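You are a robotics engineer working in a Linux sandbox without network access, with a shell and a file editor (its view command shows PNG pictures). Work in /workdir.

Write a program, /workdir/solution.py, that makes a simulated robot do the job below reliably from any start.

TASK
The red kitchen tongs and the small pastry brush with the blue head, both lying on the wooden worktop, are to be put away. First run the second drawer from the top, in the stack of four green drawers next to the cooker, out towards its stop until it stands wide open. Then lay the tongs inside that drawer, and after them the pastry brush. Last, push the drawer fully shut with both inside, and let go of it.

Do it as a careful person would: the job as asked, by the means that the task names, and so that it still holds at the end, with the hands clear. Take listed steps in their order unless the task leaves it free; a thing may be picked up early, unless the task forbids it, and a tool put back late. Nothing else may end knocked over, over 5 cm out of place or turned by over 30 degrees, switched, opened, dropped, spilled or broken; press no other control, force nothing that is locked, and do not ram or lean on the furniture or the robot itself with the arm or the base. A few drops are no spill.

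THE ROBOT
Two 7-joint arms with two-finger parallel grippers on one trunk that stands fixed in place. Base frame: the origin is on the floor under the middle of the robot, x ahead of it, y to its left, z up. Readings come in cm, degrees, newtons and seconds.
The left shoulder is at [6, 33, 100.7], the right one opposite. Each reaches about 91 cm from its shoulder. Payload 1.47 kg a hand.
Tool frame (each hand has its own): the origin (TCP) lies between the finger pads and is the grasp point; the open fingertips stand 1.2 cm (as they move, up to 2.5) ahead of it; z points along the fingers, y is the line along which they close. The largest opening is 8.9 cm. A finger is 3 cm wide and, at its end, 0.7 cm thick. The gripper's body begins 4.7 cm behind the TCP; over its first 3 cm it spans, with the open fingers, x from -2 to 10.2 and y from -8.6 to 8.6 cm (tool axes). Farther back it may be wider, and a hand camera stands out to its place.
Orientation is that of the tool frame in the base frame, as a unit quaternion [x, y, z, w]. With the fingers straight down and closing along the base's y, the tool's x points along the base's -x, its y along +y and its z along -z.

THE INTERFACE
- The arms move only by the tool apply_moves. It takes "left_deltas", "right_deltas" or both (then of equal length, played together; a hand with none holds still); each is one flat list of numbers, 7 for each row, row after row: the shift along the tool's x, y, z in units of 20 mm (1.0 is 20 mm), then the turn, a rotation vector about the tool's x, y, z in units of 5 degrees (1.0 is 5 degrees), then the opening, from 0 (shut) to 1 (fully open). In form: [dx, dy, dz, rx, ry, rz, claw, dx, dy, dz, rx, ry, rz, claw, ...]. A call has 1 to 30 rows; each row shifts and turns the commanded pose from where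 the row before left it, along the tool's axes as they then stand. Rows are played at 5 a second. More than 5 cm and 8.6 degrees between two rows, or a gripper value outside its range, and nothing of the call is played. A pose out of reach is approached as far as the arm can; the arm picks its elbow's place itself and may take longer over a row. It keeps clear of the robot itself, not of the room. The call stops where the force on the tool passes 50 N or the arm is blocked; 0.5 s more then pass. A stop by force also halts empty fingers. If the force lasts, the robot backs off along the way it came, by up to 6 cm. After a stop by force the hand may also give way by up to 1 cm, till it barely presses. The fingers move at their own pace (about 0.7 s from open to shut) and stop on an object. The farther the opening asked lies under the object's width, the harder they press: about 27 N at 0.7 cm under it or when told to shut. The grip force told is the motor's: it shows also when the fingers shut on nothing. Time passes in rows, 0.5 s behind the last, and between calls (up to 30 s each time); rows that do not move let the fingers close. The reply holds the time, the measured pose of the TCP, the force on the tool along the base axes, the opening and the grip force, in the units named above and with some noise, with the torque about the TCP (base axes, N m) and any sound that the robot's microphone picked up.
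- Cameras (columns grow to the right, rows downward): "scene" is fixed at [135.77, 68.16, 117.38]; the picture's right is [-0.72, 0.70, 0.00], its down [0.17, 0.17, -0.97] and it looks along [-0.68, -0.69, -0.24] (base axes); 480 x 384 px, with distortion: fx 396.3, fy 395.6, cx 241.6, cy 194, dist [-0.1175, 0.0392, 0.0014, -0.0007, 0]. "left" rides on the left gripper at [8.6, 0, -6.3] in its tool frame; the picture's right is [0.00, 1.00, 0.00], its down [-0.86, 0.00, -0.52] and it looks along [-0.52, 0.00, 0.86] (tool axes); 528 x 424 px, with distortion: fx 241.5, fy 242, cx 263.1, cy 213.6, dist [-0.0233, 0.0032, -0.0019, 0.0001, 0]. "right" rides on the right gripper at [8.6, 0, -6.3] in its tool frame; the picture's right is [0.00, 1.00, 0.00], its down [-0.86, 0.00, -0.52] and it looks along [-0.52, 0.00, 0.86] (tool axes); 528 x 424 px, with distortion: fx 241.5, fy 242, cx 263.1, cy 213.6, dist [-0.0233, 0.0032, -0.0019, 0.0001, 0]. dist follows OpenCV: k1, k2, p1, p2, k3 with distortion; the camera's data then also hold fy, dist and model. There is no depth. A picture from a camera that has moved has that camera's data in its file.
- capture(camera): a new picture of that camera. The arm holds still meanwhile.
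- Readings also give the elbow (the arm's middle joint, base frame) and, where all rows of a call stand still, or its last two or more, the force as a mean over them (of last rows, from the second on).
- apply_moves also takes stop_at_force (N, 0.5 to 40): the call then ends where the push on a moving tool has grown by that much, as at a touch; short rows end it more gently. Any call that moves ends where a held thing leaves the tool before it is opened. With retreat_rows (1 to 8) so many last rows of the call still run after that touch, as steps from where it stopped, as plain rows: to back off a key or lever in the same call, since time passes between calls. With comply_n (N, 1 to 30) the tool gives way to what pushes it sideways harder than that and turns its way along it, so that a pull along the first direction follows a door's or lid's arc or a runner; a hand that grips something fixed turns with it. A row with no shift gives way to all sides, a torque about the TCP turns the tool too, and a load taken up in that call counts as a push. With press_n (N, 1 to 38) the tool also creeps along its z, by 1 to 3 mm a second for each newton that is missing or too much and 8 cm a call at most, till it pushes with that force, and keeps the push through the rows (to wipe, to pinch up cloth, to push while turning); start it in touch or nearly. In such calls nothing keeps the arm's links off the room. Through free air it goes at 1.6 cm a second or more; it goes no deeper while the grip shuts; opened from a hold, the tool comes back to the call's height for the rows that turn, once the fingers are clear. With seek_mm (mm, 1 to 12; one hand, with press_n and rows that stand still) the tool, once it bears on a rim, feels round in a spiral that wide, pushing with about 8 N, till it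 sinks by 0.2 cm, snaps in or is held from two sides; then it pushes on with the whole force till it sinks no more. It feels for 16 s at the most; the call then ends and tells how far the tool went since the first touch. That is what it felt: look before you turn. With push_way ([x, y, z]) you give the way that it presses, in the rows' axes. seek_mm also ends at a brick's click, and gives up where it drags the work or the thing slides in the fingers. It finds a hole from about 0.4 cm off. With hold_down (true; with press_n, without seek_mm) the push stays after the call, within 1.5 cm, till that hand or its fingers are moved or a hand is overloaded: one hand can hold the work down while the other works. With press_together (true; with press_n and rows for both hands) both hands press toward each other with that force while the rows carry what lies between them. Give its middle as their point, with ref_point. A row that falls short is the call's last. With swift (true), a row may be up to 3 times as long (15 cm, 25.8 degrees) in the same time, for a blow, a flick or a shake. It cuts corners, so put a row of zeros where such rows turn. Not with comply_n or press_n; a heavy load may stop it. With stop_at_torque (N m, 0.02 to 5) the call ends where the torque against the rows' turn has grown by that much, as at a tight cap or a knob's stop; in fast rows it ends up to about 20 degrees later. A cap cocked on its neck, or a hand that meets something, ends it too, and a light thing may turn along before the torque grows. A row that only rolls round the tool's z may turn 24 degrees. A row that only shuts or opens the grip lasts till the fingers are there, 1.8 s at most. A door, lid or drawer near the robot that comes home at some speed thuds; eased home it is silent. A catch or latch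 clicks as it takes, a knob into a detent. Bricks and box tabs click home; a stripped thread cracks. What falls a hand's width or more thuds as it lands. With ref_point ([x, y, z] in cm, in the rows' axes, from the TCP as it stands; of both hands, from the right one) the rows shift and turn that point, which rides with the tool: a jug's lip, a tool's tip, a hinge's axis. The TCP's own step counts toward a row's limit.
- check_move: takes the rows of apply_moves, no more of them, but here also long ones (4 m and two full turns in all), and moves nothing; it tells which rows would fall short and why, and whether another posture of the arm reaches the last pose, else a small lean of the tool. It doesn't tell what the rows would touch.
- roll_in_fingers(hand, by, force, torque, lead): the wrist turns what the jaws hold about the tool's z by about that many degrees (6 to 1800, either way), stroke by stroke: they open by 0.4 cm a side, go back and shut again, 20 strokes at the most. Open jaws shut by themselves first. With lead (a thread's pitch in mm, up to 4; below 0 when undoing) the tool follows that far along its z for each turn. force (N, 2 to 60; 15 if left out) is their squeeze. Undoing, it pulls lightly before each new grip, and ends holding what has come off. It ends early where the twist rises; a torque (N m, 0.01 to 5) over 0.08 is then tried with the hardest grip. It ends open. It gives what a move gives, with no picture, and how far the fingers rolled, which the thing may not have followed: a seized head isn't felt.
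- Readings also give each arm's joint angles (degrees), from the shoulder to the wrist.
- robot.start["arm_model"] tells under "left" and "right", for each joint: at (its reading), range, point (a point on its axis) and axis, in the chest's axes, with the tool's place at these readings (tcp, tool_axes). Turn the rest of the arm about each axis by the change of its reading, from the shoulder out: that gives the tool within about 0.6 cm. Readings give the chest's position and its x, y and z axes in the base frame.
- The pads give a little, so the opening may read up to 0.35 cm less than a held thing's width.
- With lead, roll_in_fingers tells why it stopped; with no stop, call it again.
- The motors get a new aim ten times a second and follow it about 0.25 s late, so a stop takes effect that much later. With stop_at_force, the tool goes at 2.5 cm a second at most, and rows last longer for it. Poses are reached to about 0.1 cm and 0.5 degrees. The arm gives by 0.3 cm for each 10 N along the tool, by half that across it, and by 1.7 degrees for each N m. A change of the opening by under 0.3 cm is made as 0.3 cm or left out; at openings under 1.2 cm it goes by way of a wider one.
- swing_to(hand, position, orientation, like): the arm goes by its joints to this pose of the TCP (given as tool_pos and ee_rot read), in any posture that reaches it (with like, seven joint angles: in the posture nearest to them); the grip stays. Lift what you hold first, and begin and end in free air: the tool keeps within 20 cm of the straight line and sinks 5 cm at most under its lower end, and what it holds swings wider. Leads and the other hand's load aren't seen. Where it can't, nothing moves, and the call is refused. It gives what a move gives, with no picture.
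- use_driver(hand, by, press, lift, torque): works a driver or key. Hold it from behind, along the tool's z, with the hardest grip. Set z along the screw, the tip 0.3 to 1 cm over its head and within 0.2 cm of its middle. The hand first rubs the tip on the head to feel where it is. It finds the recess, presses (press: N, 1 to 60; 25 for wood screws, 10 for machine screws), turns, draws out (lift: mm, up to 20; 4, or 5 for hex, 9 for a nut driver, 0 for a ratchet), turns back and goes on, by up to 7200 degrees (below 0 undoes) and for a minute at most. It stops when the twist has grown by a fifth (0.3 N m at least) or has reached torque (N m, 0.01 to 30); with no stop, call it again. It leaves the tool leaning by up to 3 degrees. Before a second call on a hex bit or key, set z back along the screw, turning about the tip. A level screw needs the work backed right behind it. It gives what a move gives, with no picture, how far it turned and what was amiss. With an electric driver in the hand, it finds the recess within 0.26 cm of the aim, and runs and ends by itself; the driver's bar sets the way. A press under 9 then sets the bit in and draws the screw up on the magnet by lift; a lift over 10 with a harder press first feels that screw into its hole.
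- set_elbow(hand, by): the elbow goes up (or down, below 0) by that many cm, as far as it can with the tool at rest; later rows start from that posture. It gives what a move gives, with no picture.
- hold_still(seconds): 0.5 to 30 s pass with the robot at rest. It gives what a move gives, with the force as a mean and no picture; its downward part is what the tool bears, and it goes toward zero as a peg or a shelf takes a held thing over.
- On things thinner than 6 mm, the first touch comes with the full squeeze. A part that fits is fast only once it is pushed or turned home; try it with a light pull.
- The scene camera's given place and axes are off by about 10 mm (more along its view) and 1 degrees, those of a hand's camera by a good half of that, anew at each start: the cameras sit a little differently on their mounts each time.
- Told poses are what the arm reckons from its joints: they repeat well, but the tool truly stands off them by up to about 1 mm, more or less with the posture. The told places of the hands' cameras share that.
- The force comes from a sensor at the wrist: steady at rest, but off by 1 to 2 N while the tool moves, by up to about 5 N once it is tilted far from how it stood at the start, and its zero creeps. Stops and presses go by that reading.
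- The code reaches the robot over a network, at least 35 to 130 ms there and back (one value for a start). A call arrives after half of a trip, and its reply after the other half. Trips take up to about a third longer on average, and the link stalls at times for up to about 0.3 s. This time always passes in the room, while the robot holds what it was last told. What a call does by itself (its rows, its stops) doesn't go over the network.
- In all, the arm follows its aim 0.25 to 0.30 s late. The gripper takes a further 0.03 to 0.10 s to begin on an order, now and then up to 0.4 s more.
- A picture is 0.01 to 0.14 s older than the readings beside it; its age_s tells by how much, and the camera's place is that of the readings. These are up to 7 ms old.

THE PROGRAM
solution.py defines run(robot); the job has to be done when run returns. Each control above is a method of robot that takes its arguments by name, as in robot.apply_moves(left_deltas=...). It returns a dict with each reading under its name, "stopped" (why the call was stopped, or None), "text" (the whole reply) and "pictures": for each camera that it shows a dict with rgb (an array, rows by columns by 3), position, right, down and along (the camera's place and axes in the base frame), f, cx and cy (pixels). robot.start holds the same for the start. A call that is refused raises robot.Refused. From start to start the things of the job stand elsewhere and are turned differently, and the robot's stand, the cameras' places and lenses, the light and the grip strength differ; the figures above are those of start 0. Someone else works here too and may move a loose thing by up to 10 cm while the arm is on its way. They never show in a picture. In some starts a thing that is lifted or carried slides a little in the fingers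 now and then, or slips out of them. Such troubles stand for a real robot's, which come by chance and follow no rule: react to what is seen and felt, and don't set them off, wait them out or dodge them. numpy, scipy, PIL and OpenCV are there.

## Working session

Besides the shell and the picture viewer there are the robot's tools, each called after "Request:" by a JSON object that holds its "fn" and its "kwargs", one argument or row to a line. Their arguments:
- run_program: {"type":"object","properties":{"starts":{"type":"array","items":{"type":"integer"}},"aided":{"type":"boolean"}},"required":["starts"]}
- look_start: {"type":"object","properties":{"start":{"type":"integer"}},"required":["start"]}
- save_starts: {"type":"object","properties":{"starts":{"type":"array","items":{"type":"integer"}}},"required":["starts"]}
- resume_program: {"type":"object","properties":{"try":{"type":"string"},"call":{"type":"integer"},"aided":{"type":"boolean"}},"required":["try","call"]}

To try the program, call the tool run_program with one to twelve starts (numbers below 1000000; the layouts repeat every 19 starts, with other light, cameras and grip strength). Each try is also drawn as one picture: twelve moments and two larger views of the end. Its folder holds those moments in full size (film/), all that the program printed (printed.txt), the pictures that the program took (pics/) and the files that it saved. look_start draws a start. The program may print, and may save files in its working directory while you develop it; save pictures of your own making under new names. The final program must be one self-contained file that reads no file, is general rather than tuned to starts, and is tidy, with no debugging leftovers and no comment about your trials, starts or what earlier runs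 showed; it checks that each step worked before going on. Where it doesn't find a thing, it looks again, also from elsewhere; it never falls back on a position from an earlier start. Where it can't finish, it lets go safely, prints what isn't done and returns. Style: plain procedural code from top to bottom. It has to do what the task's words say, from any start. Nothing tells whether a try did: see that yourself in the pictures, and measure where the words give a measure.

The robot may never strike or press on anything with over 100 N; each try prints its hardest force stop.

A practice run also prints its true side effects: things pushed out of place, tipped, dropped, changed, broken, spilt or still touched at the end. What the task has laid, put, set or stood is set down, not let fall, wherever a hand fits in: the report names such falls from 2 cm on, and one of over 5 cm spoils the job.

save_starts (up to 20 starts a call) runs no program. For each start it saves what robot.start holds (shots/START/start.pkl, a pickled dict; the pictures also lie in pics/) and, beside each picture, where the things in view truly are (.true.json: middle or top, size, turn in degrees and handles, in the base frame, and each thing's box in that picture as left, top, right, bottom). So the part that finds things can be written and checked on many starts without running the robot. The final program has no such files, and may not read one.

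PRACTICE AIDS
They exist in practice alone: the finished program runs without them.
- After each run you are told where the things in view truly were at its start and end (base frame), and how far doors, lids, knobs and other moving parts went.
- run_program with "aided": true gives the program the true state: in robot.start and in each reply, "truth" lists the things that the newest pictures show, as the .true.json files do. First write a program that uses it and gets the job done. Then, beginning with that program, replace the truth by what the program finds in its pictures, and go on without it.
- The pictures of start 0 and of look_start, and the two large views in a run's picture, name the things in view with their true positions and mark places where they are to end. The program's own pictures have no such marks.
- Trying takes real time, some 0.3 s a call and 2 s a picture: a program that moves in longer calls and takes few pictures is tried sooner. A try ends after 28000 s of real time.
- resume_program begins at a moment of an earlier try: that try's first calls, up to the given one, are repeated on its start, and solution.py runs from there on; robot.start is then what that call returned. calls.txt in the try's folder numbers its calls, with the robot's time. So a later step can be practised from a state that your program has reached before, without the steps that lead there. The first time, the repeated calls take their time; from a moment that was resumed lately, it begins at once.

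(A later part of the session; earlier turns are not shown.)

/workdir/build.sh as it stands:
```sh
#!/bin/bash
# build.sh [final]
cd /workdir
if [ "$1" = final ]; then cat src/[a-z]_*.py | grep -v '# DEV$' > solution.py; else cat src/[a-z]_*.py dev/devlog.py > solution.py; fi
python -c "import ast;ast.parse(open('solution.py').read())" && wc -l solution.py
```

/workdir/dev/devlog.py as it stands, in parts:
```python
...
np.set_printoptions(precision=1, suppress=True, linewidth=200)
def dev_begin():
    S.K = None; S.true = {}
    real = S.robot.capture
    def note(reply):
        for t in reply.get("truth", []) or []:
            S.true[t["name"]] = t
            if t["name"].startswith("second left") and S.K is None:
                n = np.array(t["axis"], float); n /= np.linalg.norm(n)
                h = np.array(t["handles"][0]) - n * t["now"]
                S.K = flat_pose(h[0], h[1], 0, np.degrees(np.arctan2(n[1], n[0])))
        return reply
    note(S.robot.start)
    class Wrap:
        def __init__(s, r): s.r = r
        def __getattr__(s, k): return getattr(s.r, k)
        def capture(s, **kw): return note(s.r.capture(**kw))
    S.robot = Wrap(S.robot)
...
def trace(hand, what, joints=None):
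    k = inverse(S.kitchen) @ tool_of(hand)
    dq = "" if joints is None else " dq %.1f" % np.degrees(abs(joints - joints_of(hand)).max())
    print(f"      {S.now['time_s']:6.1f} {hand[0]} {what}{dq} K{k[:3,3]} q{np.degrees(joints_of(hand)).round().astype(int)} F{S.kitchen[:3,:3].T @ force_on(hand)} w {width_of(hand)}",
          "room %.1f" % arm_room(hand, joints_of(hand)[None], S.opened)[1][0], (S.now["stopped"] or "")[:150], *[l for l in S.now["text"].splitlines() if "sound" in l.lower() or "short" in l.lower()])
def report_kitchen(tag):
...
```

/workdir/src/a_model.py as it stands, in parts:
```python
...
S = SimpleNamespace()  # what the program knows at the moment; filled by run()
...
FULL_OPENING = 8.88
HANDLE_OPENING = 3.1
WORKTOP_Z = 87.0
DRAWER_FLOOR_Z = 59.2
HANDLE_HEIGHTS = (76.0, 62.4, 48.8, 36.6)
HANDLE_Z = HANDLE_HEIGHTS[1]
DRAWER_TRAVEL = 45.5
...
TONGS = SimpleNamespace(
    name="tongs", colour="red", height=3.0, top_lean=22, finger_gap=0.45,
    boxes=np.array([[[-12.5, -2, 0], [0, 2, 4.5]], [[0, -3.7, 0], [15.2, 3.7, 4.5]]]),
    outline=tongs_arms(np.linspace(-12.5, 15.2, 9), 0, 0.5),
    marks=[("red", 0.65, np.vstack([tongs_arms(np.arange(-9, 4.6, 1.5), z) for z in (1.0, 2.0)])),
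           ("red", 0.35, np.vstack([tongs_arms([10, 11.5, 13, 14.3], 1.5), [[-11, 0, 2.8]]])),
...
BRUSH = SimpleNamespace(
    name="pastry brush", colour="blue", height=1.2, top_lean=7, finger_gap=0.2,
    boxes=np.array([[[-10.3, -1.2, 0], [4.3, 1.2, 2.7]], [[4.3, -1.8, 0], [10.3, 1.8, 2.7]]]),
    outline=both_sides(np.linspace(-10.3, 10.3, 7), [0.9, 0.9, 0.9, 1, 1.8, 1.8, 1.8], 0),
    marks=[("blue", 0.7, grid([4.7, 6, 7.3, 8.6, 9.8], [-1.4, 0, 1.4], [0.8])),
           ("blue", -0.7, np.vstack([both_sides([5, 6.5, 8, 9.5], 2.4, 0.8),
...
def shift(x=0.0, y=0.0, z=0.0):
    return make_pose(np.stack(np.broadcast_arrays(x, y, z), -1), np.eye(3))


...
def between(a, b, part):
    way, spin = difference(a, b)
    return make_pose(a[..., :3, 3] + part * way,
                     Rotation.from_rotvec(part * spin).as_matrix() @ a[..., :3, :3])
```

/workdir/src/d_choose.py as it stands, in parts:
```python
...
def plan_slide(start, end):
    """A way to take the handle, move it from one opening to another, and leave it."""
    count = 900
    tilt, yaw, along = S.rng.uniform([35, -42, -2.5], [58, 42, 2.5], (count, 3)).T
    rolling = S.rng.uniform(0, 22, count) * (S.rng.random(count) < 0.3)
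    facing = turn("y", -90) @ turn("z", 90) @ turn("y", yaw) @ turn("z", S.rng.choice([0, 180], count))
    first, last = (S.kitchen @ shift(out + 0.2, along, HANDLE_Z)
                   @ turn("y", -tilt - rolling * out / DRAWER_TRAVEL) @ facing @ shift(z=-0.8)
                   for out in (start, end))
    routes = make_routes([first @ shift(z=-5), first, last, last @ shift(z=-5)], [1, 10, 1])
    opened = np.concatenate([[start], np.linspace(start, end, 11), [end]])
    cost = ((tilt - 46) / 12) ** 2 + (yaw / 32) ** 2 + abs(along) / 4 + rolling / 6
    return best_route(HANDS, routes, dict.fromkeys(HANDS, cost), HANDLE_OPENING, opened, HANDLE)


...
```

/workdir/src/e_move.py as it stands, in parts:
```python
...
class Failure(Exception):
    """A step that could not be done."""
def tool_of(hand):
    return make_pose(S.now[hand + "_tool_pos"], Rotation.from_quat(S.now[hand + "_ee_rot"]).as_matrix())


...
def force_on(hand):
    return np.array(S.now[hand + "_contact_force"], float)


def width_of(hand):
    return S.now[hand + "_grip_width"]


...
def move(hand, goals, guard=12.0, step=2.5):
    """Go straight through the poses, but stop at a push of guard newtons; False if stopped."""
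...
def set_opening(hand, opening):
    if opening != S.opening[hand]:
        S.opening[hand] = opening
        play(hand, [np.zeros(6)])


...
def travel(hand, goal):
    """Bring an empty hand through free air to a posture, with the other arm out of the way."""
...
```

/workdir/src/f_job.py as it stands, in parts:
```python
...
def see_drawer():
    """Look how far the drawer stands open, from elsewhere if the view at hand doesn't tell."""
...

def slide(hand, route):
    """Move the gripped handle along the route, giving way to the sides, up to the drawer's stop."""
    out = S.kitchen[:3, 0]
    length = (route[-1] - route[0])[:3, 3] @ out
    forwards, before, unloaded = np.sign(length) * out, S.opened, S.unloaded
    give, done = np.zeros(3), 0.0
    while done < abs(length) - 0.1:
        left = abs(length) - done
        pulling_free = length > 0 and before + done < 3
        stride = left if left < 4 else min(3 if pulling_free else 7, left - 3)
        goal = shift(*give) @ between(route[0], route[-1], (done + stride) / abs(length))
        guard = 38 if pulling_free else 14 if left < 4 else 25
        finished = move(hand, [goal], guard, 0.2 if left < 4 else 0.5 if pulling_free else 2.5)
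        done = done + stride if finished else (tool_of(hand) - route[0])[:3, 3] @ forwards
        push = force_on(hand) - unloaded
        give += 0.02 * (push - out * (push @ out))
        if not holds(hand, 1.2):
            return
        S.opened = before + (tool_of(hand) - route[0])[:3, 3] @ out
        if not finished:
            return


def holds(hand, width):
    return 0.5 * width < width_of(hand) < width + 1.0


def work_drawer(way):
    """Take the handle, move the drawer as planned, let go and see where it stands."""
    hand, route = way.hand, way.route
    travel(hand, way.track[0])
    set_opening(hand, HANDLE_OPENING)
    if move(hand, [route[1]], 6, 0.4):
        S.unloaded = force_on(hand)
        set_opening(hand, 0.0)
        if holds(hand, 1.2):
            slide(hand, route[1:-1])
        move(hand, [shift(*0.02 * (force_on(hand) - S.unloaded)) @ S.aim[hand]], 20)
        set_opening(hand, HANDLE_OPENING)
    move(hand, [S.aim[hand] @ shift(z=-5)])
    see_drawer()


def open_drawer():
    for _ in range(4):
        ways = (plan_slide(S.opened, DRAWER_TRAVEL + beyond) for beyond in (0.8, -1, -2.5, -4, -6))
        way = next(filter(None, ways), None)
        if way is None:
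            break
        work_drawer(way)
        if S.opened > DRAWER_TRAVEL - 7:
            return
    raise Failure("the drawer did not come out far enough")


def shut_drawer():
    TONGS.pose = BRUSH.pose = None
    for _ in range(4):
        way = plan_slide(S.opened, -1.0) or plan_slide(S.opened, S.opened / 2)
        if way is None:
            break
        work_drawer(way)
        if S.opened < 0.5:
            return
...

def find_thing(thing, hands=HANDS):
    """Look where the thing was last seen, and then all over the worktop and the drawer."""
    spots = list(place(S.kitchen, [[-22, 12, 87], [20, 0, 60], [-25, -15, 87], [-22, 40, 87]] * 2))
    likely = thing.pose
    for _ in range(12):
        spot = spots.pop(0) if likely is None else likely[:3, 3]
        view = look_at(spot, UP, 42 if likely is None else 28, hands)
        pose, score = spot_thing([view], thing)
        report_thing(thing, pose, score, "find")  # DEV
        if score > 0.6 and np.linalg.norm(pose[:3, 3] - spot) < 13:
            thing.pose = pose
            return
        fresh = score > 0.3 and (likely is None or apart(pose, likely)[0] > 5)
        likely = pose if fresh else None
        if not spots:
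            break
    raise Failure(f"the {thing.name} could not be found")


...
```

```bash
cd /workdir && python - <<'E'
s=open('src/d_choose.py').read()
s=s.replace('''leave it."""
    count = 900''','''leave it."""
    count = 4000''')
open('src/d_choose.py','w').write(s)
s=open('src/f_job.py').read()
old=s[s.index("def slide("):s.index("def find_thing(")]
new='''def holds(hand, width):
    return 0.5 * width < width_of(hand) < width + 1.0


def slide(hand, first, last, end, unloaded):
    """Move the gripped handle from the first tool pose to the last, giving way to the sides.

    Where that is an end of the drawer's travel, go on slowly until the end is felt.
    """
    out, start = S.kitchen[:3, 0], S.opened
    sense, give = np.sign(end - start), np.zeros(3)
    beyond = end + sense * (1.5 if end in (0, DRAWER_TRAVEL) else 0)
    reached, stops = start, 0
    while sense * (beyond - reached) > 0.1 and stops < 2:
        left = sense * (end - reached)
        if left < 2.5:
            goal, guard, step = beyond, 14, 0.2
        elif reached < 2.5:  # the drawer's catch is still to be overcome
            goal, guard, step = 3.0, 38, 0.5
        else:
            goal, guard, step = reached + sense * min(8, left - 2), 25, 2.5
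        if stops:
            guard, step = 38, 0.2
        pose = shift(*give) @ between(first, last, (goal - start) / (end - start))
        finished = move(hand, [pose], guard, step)
        if not holds(hand, BAR_WIDTH):
            return
        S.opened = start + (tool_of(hand) - first)[:3, 3] @ out
        reached, stops = (goal, 0) if finished else (S.opened, stops + 1)
        if stops and sense * (end - S.opened) < 0.4:
            return
        push = force_on(hand) - unloaded
        give += GIVE * (push - out * (push @ out))


def work_drawer(ends):
    """Take the handle, move the drawer to the first of the ends within reach, and let go."""
    for end in ends:
        way = plan_slide(S.opened, end)
        if way:
            break
    else:
        raise Failure("no arm can work the drawer's handle")
    hand, route = way.hand, way.route
    travel(hand, way.track[0])
    set_opening(hand, HANDLE_OPENING)
    if move(hand, [route[1]], 6, 0.4):
        unloaded = force_on(hand)
        set_opening(hand, 0.0)
        if holds(hand, BAR_WIDTH):
            slide(hand, route[1], route[-2], end, unloaded)
        move(hand, [shift(*GIVE * (force_on(hand) - unloaded)) @ S.aim[hand]], 20)
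        set_opening(hand, HANDLE_OPENING)
    move(hand, [S.aim[hand] @ shift(z=-5)])
    see_drawer()


def open_drawer():
    for _ in range(4):
        work_drawer(DRAWER_TRAVEL - np.arange(0, 7, 1.5))
        if S.opened > DRAWER_TRAVEL - 7:
            return
    raise Failure("the drawer did not come out far enough")


def shut_drawer():
    TONGS.pose = BRUSH.pose = None
    for _ in range(5):
        work_drawer([0, 0.5 * S.opened, 0.8 * S.opened])
        if S.opened < 0.5:
            return
    raise Failure("the drawer did not go fully home")


'''
s=s.replace(old,new)
open('src/f_job.py','w').write(s)
s=open('src/a_model.py').read()
s=s.replace("HANDLE_OPENING = 3.1\n","HANDLE_OPENING = 3.1\nBAR_WIDTH = 1.2\nGIVE = 0.02  # by how many cm the arm yields to a newton\n")
open('src/a_model.py','w').write(s)
s=open('dev/devlog.py').read()
s=s.replace("def dev_begin():\n","import time\ndef dev_begin():\n    S.t0 = time.time()\n")
s=s.replace('''print(f"      {S.now['time_s']:6.1f} ''','''print(f"      {S.now['time_s']:6.1f}/{time.time()-S.t0:.0f}/{time.process_time():.0f} ''')
s=s.replace('''(S.now["stopped"] or "")[:150]''','''(S.now["stopped"] or "").replace("the force on the tool changed by as much as was asked; the commanded pose now lies on the row's line, as far along as the tool got", "GUARD")''')
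open('dev/devlog.py','w').write(s)
E
./build.sh
```

```text
1262 solution.py
```

Request:
{"fn": "run_program", "kwargs": {
  "starts": [0,15,2,11],
  "aided": true
}}

```text
start 0: the program ran to its end; ended at 311 s after 123 calls; force stops 0; side effects: none; picture: runs/009_start0/film.png
truly, at the start (base frame, cm): second left kitchen unit drawer middle [88.9, -28.8, 61.0], slid to 0.0 (shut 0.0, open 45.5); tongs middle [91.4, -11.6, 88.5], turned 151.0 degrees; pastry brush middle [73.1, -33.1, 87.6], turned 114.0 degrees
truly, at the end (base frame, cm): second left kitchen unit drawer middle [88.9, -28.8, 61.0], slid to -0.0 (shut 0.0, open 45.5); dishwasher start button middle [31.9, -54.9, 74.5], slid to -0.0 (shut 0.0, open 0.2); lemon middle [49.9, -75.9, 94.7], turned 169.0 degrees; clementine middle [47.1, -75.2, 89.8], turned 135.0 degrees; dishwasher program dial middle [48.9, -36.6, 75.1], turned to 0.0 degrees (shut 0.0, open 240.0); clementine middle [52.8, -76.2, 89.7], turned 136.0 degrees; fruit bowl middle [49.5, -79.2, 90.9], turned 135.0 degrees
truly, parts that move: second left kitchen unit drawer slides from 0 (shut) to 455 (open) mm: 0 at the start, 0 to 455 on the way, -0 at the end; dishwasher start button slides from 0 (shut) to 2 (open) mm: -0 at the start, -0 to -0 on the way, -0 at the end; dishwasher program dial turns from 0 (shut) to 240 (open) degrees: 0 at the start, 0 to 0 on the way, 0 at the end; dishwasher power button slides from 0 (shut) to 2 (open) mm: -0 at the start, -0 to -0 on the way, -0 at the end; cooker front right knob turns from 180 (shut) to 0 (open) degrees: 180 at the start, 180 to 180 on the way, 180 at the end; cooker back right knob turns from 180 (shut) to 0 (open) degrees: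 180 at the start, 180 to 180 on the way, 180 at the end; top left kitchen unit drawer slides from 0 (shut) to 455 (open) mm: 0 at the start, 0 to 0 on the way, 0 at the end; dishwasher door turns from 0 (shut) to 88 (open) degrees: -0 at the start, -0 to -0 on the way, -0 at the end
6   10   48  -31   82 -148] F[-0.   0.6 -0.5] w 8.88 room 12.1 
       265.5/492/11 r swing dq 1.1 K[49.6  0.8 66.5] q[  68   75   15   56  -59   78 -126] F[-0.1 -0.1 -0.2] w 8.88 room 1.9 
       266.8/493/11 r play K[49.6  0.8 66.6] q[  68   74   15   56  -59   78 -126] F[-0.1 -0.2 -0.2] w 3.12 room 1.9 
       270.1/498/11 r play K[46.3 -0.  63. ] q[  65   78   14   56  -60   74 -126] F[ 0.2  0.1 -0.1] w 3.12 room 4.6 
       271.1/500/11 r play K[46.1 -0.1 63.2] q[  65   78   13   57  -60   74 -125] F[-2.2  2.3  3.3] w 1.2 room 4.7 
       275.0/509/11 r play K[38.5 -0.1 63.2] q[  58   70   11   71  -64   66 -123] F[ 3.  -0.7  2.4] w 1.2 room 8.5 
       278.9/518/11 r play K[30.6 -0.1 63.2] q[  51   66    8   80  -68   58 -123] F[3.  0.8 2.3] w 1.2 room 10.1 
       282.8/526/11 r play K[22.6 -0.1 63.2] q[  45   64    5   84  -72   52 -124] F[ 3.5 -0.1  1.2] w 1.2 room 10.0 
       286.7/535/11 r play K[14.6 -0.1 63.2] q[  39   64    2   84  -75   46 -127] F[ 3.6 -0.4  2.3] w 1.2 room 9.9 
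       290.6/544/11 r play K[ 6.6 -0.1 63.2] q[  32   65   -1   81  -76   40 -131] F[ 2.8 -1.6 -0.3] w 1.2 room 9.8 
       292.7/549/11 r play K[ 3.1 -0.1 63.2] q[  29   67   -2   78  -77   38 -134] F[ 3.5 -0.9  0.2] w 1.2 room 8.0 
       297.0/558/11 r play K[ 0.5 -0.1 63.2] q[  27   68   -2   76  -77   36 -136] F[1.7 0.7 0.4] w 1.16 room 5.6 stopped in row 18 (right hand): GUARD
       297.9/560/11 r play K[ 0.5 -0.1 63.2] q[  27   68   -2   76  -76   36 -136] F[ 0.4 -2.8 -1.8] w 1.2 room 5.6 
       299.4/563/11 r play K[ 0.5 -0.1 63.2] q[  27   68   -2   76  -76   36 -136] F[0.4 0.  0. ] w 3.12 room 5.7 
       302.1/567/11 r play K[ 4.   0.8 66.8] q[  30   60   -1   85  -76   38 -135] F[-0.   0.3 -0.4] w 3.12 room 9.0 
   drawer seen at 0.0 score 0.71, felt -0.2
       303.9/570/12 r swing dq 0.2 K[28.6 -6.8 97.1] q[  63   33  -10   87  -58   56 -120] F[ 0.4 -0.4 -0.1] w 3.12 room 14.3 
       306.1/573/12 r swing dq 1.8 K[  8.    8.2 111.3] q[  51    7  -16   98  -49   66 -121] F[-0.1 -0.1 -0.6] w 3.12 room 17.9 
       307.7/575/12 r swing dq 2.1 K[ -2.2  29.9 116.2] q[  40  -18  -23  110  -38   76 -123] F[ 0.1 -0.3  0. ] w 3.12 room 20.6 
       309.3/577/12 r swing dq 0.4 K[  5.2  54.8 113.9] q[  41  -56  -34  119  -29  109 -106] F[-0.   0.4 -0.1] w 3.12 room 14.1 
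       311.4/579/12 r play K[  5.2  54.8 113.9] q[  41  -56  -34  119  -29  109 -106] F[0.1 0.1 0.1] w 8.88 room 14.1 
The tongs and the pastry brush are in the drawer, and the drawer is shut.

start 15: the program ran to its end; ended at 423 s after 188 calls; force stops 0; side effects: none; picture: runs/009_start15/film.png
truly, at the start (base frame, cm): second left kitchen unit drawer middle [71.2, -46.5, 61.0], slid to 0.0 (shut 0.0, open 45.5); tongs middle [84.1, -47.3, 88.5], turned -20.0 degrees; pastry brush middle [76.2, -73.3, 87.6], turned -95.0 degrees; dishwasher power button middle [38.9, -47.8, 74.5], slid to -0.0 (shut 0.0, open 0.2); dishwasher program dial middle [31.2, -54.3, 75.1], turned to 0.0 degrees (shut 0.0, open 240.0)
truly, at the end (base frame, cm): second left kitchen unit drawer middle [71.2, -46.5, 61.0], slid to 0.03 (shut 0.0, open 45.5); dishwasher program dial middle [31.2, -54.3, 75.1], turned to 0.0 degrees (shut 0.0, open 240.0); dishwasher power button middle [38.9, -47.8, 74.5], slid to -0.0 (shut 0.0, open 0.2)
truly, parts that move: second left kitchen unit drawer slides from 0 (shut) to 455 (open) mm: 0 at the start, 0 to 387.8 on the way, 0.3 at the end; dishwasher power button slides from 0 (shut) to 2 (open) mm: -0 at the start, -0 to -0 on the way, -0 at the end; dishwasher program dial turns from 0 (shut) to 240 (open) degrees: 0 at the start, 0 to 0 on the way, 0 at the end; cooker front right knob turns from 180 (shut) to 0 (open) degrees: 180 at the start, 180 to 180 on the way, 180 at the end; top left kitchen unit drawer slides from 0 (shut) to 455 (open) mm: 0 at the start, 0 to 0 on the way, 0 at the end; cooker back right knob turns from 180 (shut) to 0 (open) degrees: 180 at the start, 180 to 180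 on the way, 180 at the end; third left kitchen unit drawer slides from 0 (shut) to 455 (open) mm: 0 at the start, 0 to 0 on the way, 0 at the end; oven temperature knob turns from 0 (shut) to 260 (open) degrees: -0 at the start, -0 to -0 on the way, -0 at the end
dq 0.2 K[33.6  8.1 79.2] q[ 25  15  16 133   7  70 -72] F[0.2 0.2 1.2] w 8.89 room 18.7 
       379.7/693/18 r swing dq 0.2 K[31.5 -4.1 76.5] q[ 37  33  15 108 -19  74 -13] F[0.6 0.8 1.4] w 8.89 room 18.3 
       381.9/696/18 r swing dq 0.9 K[42.5 -3.5 66.3] q[ 57  57  16  92 -32  82  56] F[0.9 0.7 0.9] w 8.89 room 8.3 
       383.5/698/18 r play K[42.5 -3.6 66.4] q[ 57  57  16  92 -32  82  56] F[0.9 0.6 1. ] w 3.08 room 8.3 
       386.7/702/18 r play K[39.7 -1.3 62.9] q[ 55  58  15  98 -34  75  57] F[0.9 0.6 1. ] w 3.08 room 5.5 
       387.9/704/18 r play K[39.6 -1.4 63.2] q[ 55  57  15  98 -34  75  58] F[-0.8  1.8  4.1] w 1.19 room 5.8 
       391.7/713/18 r play K[31.9 -1.3 63.2] q[ 49  53  11 105 -38  69  54] F[4.  3.3 6.4] w 1.19 room 9.0 
       395.5/721/18 r play K[23.9 -1.3 63.2] q[ 44  51   6 110 -43  64  50] F[3.6 1.6 3.3] w 1.19 room 10.4 
       399.4/730/18 r play K[15.9 -1.3 63.2] q[ 38  51   2 110 -47  60  45] F[4.  1.5 0.9] w 1.19 room 10.5 
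       403.2/738/18 r play K[ 7.8 -1.2 63.2] q[ 32  52  -2 108 -51  56  39] F[4.  1.3 1.5] w 1.19 room 10.6 
       405.8/744/18 r play K[ 2.8 -1.3 63.2] q[ 29  54  -5 105 -53  54  36] F[3.7 2.  1.5] w 1.19 room 7.9 
       407.3/747/18 r play K[ 0.9 -1.2 63.2] q[ 28  54  -6 103 -53  53  35] F[-7.5 -2.  -3.2] w 1.15 room 6.3 stopped in row 5 (right hand): GUARD
       408.1/749/18 r play K[ 0.9 -1.2 63.2] q[ 28  54  -6 103 -53  53  35] F[-4.7  1.   0.7] w 1.15 room 6.1 
       409.5/751/18 r play K[ 0.9 -1.2 63.2] q[ 28  54  -6 104 -53  53  35] F[0.6 1.  1.1] w 3.11 room 6.2 
       412.2/755/18 r play K[ 4.3 -3.6 66.5] q[ 31  50  -3 103 -50  59  32] F[0.9 0.6 1.3] w 3.11 room 10.0 
   drawer seen at 0.3 score 0.49, felt 0.2
       414.8/759/19 r swing dq 1.4 K[ 27.8 -11.7  94.9] q[ 30  20  24  96 -25  87  48] F[0.3 0.4 0.5] w 3.11 room 20.4 
       416.2/761/19 r swing dq 1.6 K[ 11.8  -2.9 105.4] q[  4   4  22  98 -13  92  69] F[0.4 0.4 0.4] w 3.11 room 20.6 
       417.6/762/19 r swing dq 0.7 K[  3.9   9.7 114.3] q[-23 -13  22 100  -1  96  91] F[0.5 0.2 0.3] w 3.11 room 18.9 
       419.0/764/19 r swing dq 1.3 K[  3.8  20.6 113.1] q[-48 -30  25 114   9  95 109] F[-0.1  0.1  0.2] w 3.11 room 11.2 
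       421.1/767/19 r swing dq 1.7 K[  5.2  29.1 109.5] q[-74 -46  27 128  19  94 128] F[0.  0.1 0. ] w 3.11 room 4.4 
       422.5/769/19 r play K[  5.2  29.1 109.5] q[-74 -46  27 128  19  94 128] F[-0.1  0.1  0. ] w 8.89 room 4.4 
The tongs and the pastry brush are in the drawer, and the drawer is shut.

start 2: the program ran to its end; ended at 333 s after 143 calls; force stops 0; side effects: none; picture: runs/009_start2/film.png
truly, at the start (base frame, cm): second left kitchen unit drawer middle [81.8, 28.8, 61.0], slid to 0.0 (shut 0.0, open 45.5); tongs middle [81.0, 39.6, 88.5], turned 119.0 degrees; pastry brush middle [86.4, 3.1, 87.6], turned -165.0 degrees; cooker front right knob middle [43.3, 33.0, 78.7], turned to 180.0 degrees (shut 180.0, open 0.0); cooker back right knob middle [37.7, 38.7, 78.7], turned to 180.0 degrees (shut 180.0, open 0.0); oven temperature knob middle [31.3, 45.0, 78.7], turned to -0.0 degrees (shut 0.0, open 260.0)
truly, at the end (base frame, cm): second left kitchen unit drawer middle [81.8, 28.8, 61.0], slid to -0.0 (shut 0.0, open 45.5); tongs middle [79.4, 32.3, 60.7], turned -147.0 degrees; pastry brush middle [87.5, 26.5, 59.8], turned -126.0 degrees; oven temperature knob middle [31.3, 45.0, 78.7], turned to -0.0 degrees (shut 0.0, open 260.0); oven function knob middle [24.9, 51.4, 78.7], turned to -0.0 degrees (shut 0.0, open 90.0); cooker back right knob middle [37.7, 38.7, 78.7], turned to 180.0 degrees (shut 180.0, open 0.0); cooker back left knob middle [18.6, 57.8, 78.7], turned to 180.0 degrees (shut 180.0, open 0.0); cooker front right knob middle [43.3, 33.0, 78.7], turned to 180.0 degrees (shut 180.0, open 0.0); cooker front left knob middle [12.9, 63.4, 78.7], turned to 180.0 degrees (shut 180.0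, open 0.0); hood visor middle [53.5, 67.0, 137.3], slid to 11.5 (shut 0.0, open 11.5)
truly, parts that move: second left kitchen unit drawer slides from 0 (shut) to 455 (open) mm: 0 at the start, 0 to 455 on the way, -0 at the end; cooker front right knob turns from 180 (shut) to 0 (open) degrees: 180 at the start, 180 to 180 on the way, 180 at the end; cooker back right knob turns from 180 (shut) to 0 (open) degrees: 180 at the start, 180 to 180 on the way, 180 at the end; oven temperature knob turns from 0 (shut) to 260 (open) degrees: -0 at the start, -0 to -0 on the way, -0 at the end; oven function knob turns from 0 (shut) to 90 (open) degrees: -0 at the start, -0 to -0 on the way, -0 at the end; cooker back left knob turns from 180 (shut) to 0 (open) degrees: 180 at the start, 180 to 180 on the way, 180 at the end; cooker front left knob turns from 180 (shut) to 0 (open) degrees: 180 at the start, 180 to 180 on the way, 180 at the end; hood visor slides from 0 (shut) to 115 (open) mm: 115 at the start, 115 to 115 on the way, 115 at the end
 
       286.1/496/12 r swing dq 2.1 K[42.1 11.  85.5] q[  3   2 -21 150  75  65 -88] F[ 0.1  0.3 -0.1] w 8.88 room 15.7 
       287.3/498/12 r swing dq 1.1 K[42.9  7.6 75.7] q[  1  14 -11 155  96  55 -84] F[0.  0.3 0. ] w 8.88 room 12.1 
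       288.7/500/12 r swing dq 0.5 K[48.8  1.5 66.7] q[  3  25  -5 160 116  46 -79] F[0.1 0.2 0.1] w 8.88 room 7.8 
       290.0/502/12 r play K[48.8  1.5 66.7] q[  3  25  -5 160 115  46 -79] F[ 0.3 -0.   0.1] w 3.09 room 7.9 
       293.2/506/12 r play K[45.7  0.3 63.1] q[  6  36  -2 153 125  47 -83] F[0.2 0.1 0.1] w 3.09 room 9.3 
       294.5/508/12 r play K[46.   0.3 62.9] q[  6  36  -2 153 125  47 -83] F[3.  0.8 0.2] w 1.2 room 9.2 
       298.3/516/12 r play K[37.9  0.3 62.9] q[ 12  38   3 143 129  40 -76] F[2.7 1.8 0.1] w 1.2 room 10.8 
       302.2/525/12 r play K[29.9  0.3 62.9] q[ 16  42   6 130 129  33 -68] F[3.5 1.5 0.1] w 1.2 room 10.9 
       306.0/533/12 r play K[21.9  0.3 62.9] q[ 20  48   9 115 125  25 -58] F[3.5 0.4 0.1] w 1.17 room 10.9 
       309.9/542/12 r play K[13.8  0.3 62.9] q[ 22  56  12  99 114  17 -44] F[3.  0.9 0.2] w 1.17 room 11.0 
       313.7/550/12 r play K[ 5.8  0.4 62.9] q[ 27  65  11  82  93  15 -20] F[3.4 0.3 0. ] w 1.2 room 11.1 
       315.6/555/12 r play K[ 2.8  0.4 62.9] q[31 69  7 75 85 16 -8] F[ 3.   0.7 -0.1] w 1.2 room 10.8 
       319.3/563/12 r play K[ 0.5  0.3 62.9] q[33 73  4 68 79 18  0] F[ 1.3 -0.1  0.1] w 1.2 room 9.3 stopped in row 16 (right hand): GUARD
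       320.2/565/12 r play K[ 0.5  0.3 62.9] q[33 73  4 68 79 18  0] F[ 0.7 -0.1  0.1] w 1.2 room 9.3 
       321.2/567/12 r play K[ 0.4  0.4 63. ] q[33 73  4 68 79 18  0] F[ 0.2 -0.1  0.2] w 3.15 room 9.3 
       323.9/570/12 r play K[ 3.6  1.6 66.7] q[29 62  7 81 84 17 -8] F[ 0.3  0.1 -0.2] w 3.15 room 11.7 
   drawer seen at 0.2 score 0.71, felt -0.2
       326.0/574/13 r swing dq 1.4 K[19.5 18.4 72.7] q[ 18  42  -5 103  54  31 -47] F[0.1 0.2 0.2] w 3.15 room 17.2 
       327.6/576/13 r swing dq 2.5 K[38.4 18.7 94.9] q[ 11   3 -13 116  17  69 -72] F[ 0.3 -0.   0.3] w 3.15 room 21.6 
       329.8/579/13 r swing dq 1.7 K[ 50.9  18.6 107.3] q[  8 -20 -15 118   1  85 -99] F[0.2 0.1 0.2] w 3.15 room 20.4 
       331.1/581/13 r swing dq 0.6 K[ 66.6  16.3 114. ] q[  12  -43  -24  120  -16  100 -125] F[0.4 0.1 0.1] w 3.15 room 15.5 
       333.2/583/13 r play K[ 66.6  16.2 113.9] q[  12  -43  -24  120  -16  100 -124] F[0.1 0.1 0.2] w 8.88 room 15.4 
The tongs and the pastry brush are in the drawer, and the drawer is shut.

start 11: the program ran to its end; ended at 326 s after 144 calls; force stops 0; side effects: none; picture: runs/009_start11/film.png
truly, at the start (base frame, cm): second left kitchen unit drawer middle [81.8, 28.8, 61.0], slid to 0.0 (shut 0.0, open 45.5); tongs middle [76.0, 34.9, 88.5], turned 115.0 degrees; pastry brush middle [91.1, 12.2, 87.6], turned 127.0 degrees; hood visor middle [53.5, 67.0, 137.3], slid to 11.5 (shut 0.0, open 11.5); oven function knob middle [24.9, 51.4, 78.7], turned to -0.0 degrees (shut 0.0, open 90.0); cooker back left knob middle [18.6, 57.8, 78.7], turned to 180.0 degrees (shut 180.0, open 0.0); hood fan switch middle [52.2, 48.7, 137.1], slid to 0.0 (shut 0.0, open 3.6); oven temperature knob middle [31.3,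 45.0, 78.7], turned to -0.0 degrees (shut 0.0, open 260.0); cooker back right knob middle [37.7, 38.7, 78.7], turned to 180.0 degrees (shut 180.0, open 0.0)
truly, at the end (base frame, cm): second left kitchen unit drawer middle [81.8, 28.8, 61.0], slid to 0.01 (shut 0.0, open 45.5); tongs middle [81.1, 34.8, 60.7], turned 50.0 degrees; pastry brush middle [84.9, 22.2, 59.8], turned -144.0 degrees; hood fan switch middle [52.2, 48.7, 137.1], slid to 0.0 (shut 0.0, open 3.6); cooker front right knob middle [43.3, 33.0, 78.7], turned to 180.0 degrees (shut 180.0, open 0.0); hood visor middle [53.5, 67.0, 137.3], slid to 11.5 (shut 0.0, open 11.5)
truly, parts that move: second left kitchen unit drawer slides from 0 (shut) to 455 (open) mm: 0 at the start, 0 to 455 on the way, 0.1 at the end; hood visor slides from 0 (shut) to 115 (open) mm: 115 at the start, 115 to 115 on the way, 115 at the end; oven function knob turns from 0 (shut) to 90 (open) degrees: -0 at the start, -0 to -0 on the way, -0 at the end; cooker back left knob turns from 180 (shut) to 0 (open) degrees: 180 at the start, 180 to 180 on the way, 180 at the end; hood fan switch slides from 0 (shut) to 36 (open) mm: 0 at the start, 0 to 0 on the way, 0 at the end; oven temperature knob turns from 0 (shut) to 260 (open) degrees: -0 at the start, -0 to -0 on the way, -0 at the end; cooker back right knob turns from 180 (shut) to 0 (open) degrees: 180 at the start, 180 to 180 on the way, 180 at the end; cooker front right knob turns from 180 (shut) to 0 (open) degrees: 180 at the start, 180 to 180 on the way, 180 at the end
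8] F[ 0.4  0.4 -0.3] w 8.87 room 8.0 
       284.8/512/14 r play K[49.7  1.8 66. ] q[-51  40  30 155  95  32 -87] F[ 0.3  0.3 -0.3] w 3.07 room 8.1 
       287.9/517/14 r play K[46.3  0.1 62.9] q[-44  50  30 149 107  31 -97] F[ 0.3  0.6 -1. ] w 3.07 room 7.8 
       288.9/518/14 r play K[46.2  0.1 63. ] q[-44  50  30 149 106  31 -96] F[-1.9  0.5  2.2] w 1.15 room 7.8 
       292.7/527/14 r play K[38.4  0.  63. ] q[-35  53  35 140 116  27 -94] F[3.4 1.6 1.1] w 1.15 room 9.4 
       296.5/536/14 r play K[30.4  0.  63. ] q[-26  57  38 128 121  22 -90] F[ 3.2 -0.3  0. ] w 1.15 room 9.5 
       300.3/544/14 r play K[22.4 -0.  63. ] q[-18  63  41 114 120  15 -84] F[ 3.  -0.3 -0.4] w 1.15 room 9.8 
       304.1/553/14 r play K[14.4 -0.1 62.9] q[-10  70  44  98 110   7 -72] F[ 3.1 -0.8 -2.6] w 1.15 room 10.3 
       307.9/561/14 r play K[ 6.3 -0.1 63. ] q[  1  76  42  84  84   6 -42] F[ 2.3 -1.9 -0.5] w 1.15 room 10.9 
       309.8/566/14 r play K[ 2.8 -0.1 63. ] q[  9  76  36  76  76   9 -28] F[ 3.4 -1.3 -0.9] w 1.15 room 11.8 
       311.9/571/14 r play K[ 0.8 -0.2 63. ] q[ 13  78  34  70  74  11 -22] F[-7.6 -0.1 -0.5] w 1.15 room 10.6 stopped in row 8 (right hand): GUARD
       312.7/573/14 r play K[ 0.8 -0.1 63. ] q[ 13  78  33  70  73  11 -21] F[-5.9 -0.6 -0.5] w 1.15 room 10.6 
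       314.1/575/14 r play K[ 0.8 -0.1 63. ] q[ 13  78  33  70  73  11 -21] F[-0.1  0.5 -0.5] w 3.13 room 10.6 
       316.7/579/14 r play K[ 4.5  1.6 66.1] q[  5  70  37  84  77  10 -29] F[-0.2  0.4 -0.8] w 3.13 room 13.0 
   drawer seen at 0.1 score 0.52, felt 0.0
       318.2/582/15 r swing dq 0.5 K[10.6  7.8 66.3] q[  2  61  26  92  56  21 -44] F[-0.2  1.1 -0.6] w 3.13 room 14.5 
       319.6/583/15 r swing dq 0.5 K[21.6 14.8 66. ] q[  0  51  14 101  34  33 -58] F[-0.4  0.8 -0.4] w 3.13 room 16.1 
       320.8/585/15 r swing dq 0.9 K[23.1  9.2 80.9] q[  8  29  11 107  19  52 -72] F[-0.   0.8 -0.7] w 3.13 room 19.3 
       322.2/587/15 r swing dq 1.0 K[31.   5.8 93.9] q[ 16   7   7 112   4  72 -87] F[-0.2  0.6 -0.8] w 3.13 room 21.5 
       323.5/589/15 r swing dq 0.3 K[ 46.7  15.7 107.9] q[  14  -18   -9  116   -6   86 -106] F[-0.3  1.3  0. ] w 3.13 room 20.5 
       324.9/590/15 r swing dq 0.5 K[ 66.5  16.6 113.9] q[  12  -44  -24  120  -16  100 -124] F[-0.4  0.6 -0.6] w 3.13 room 15.5 
       326.1/592/15 r play K[ 66.5  16.6 113.9] q[  12  -44  -24  120  -16  100 -124] F[-0.4  0.7 -0.6] w 8.87 room 15.4 
The tongs and the pastry brush are in the drawer, and the drawer is shut.
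```

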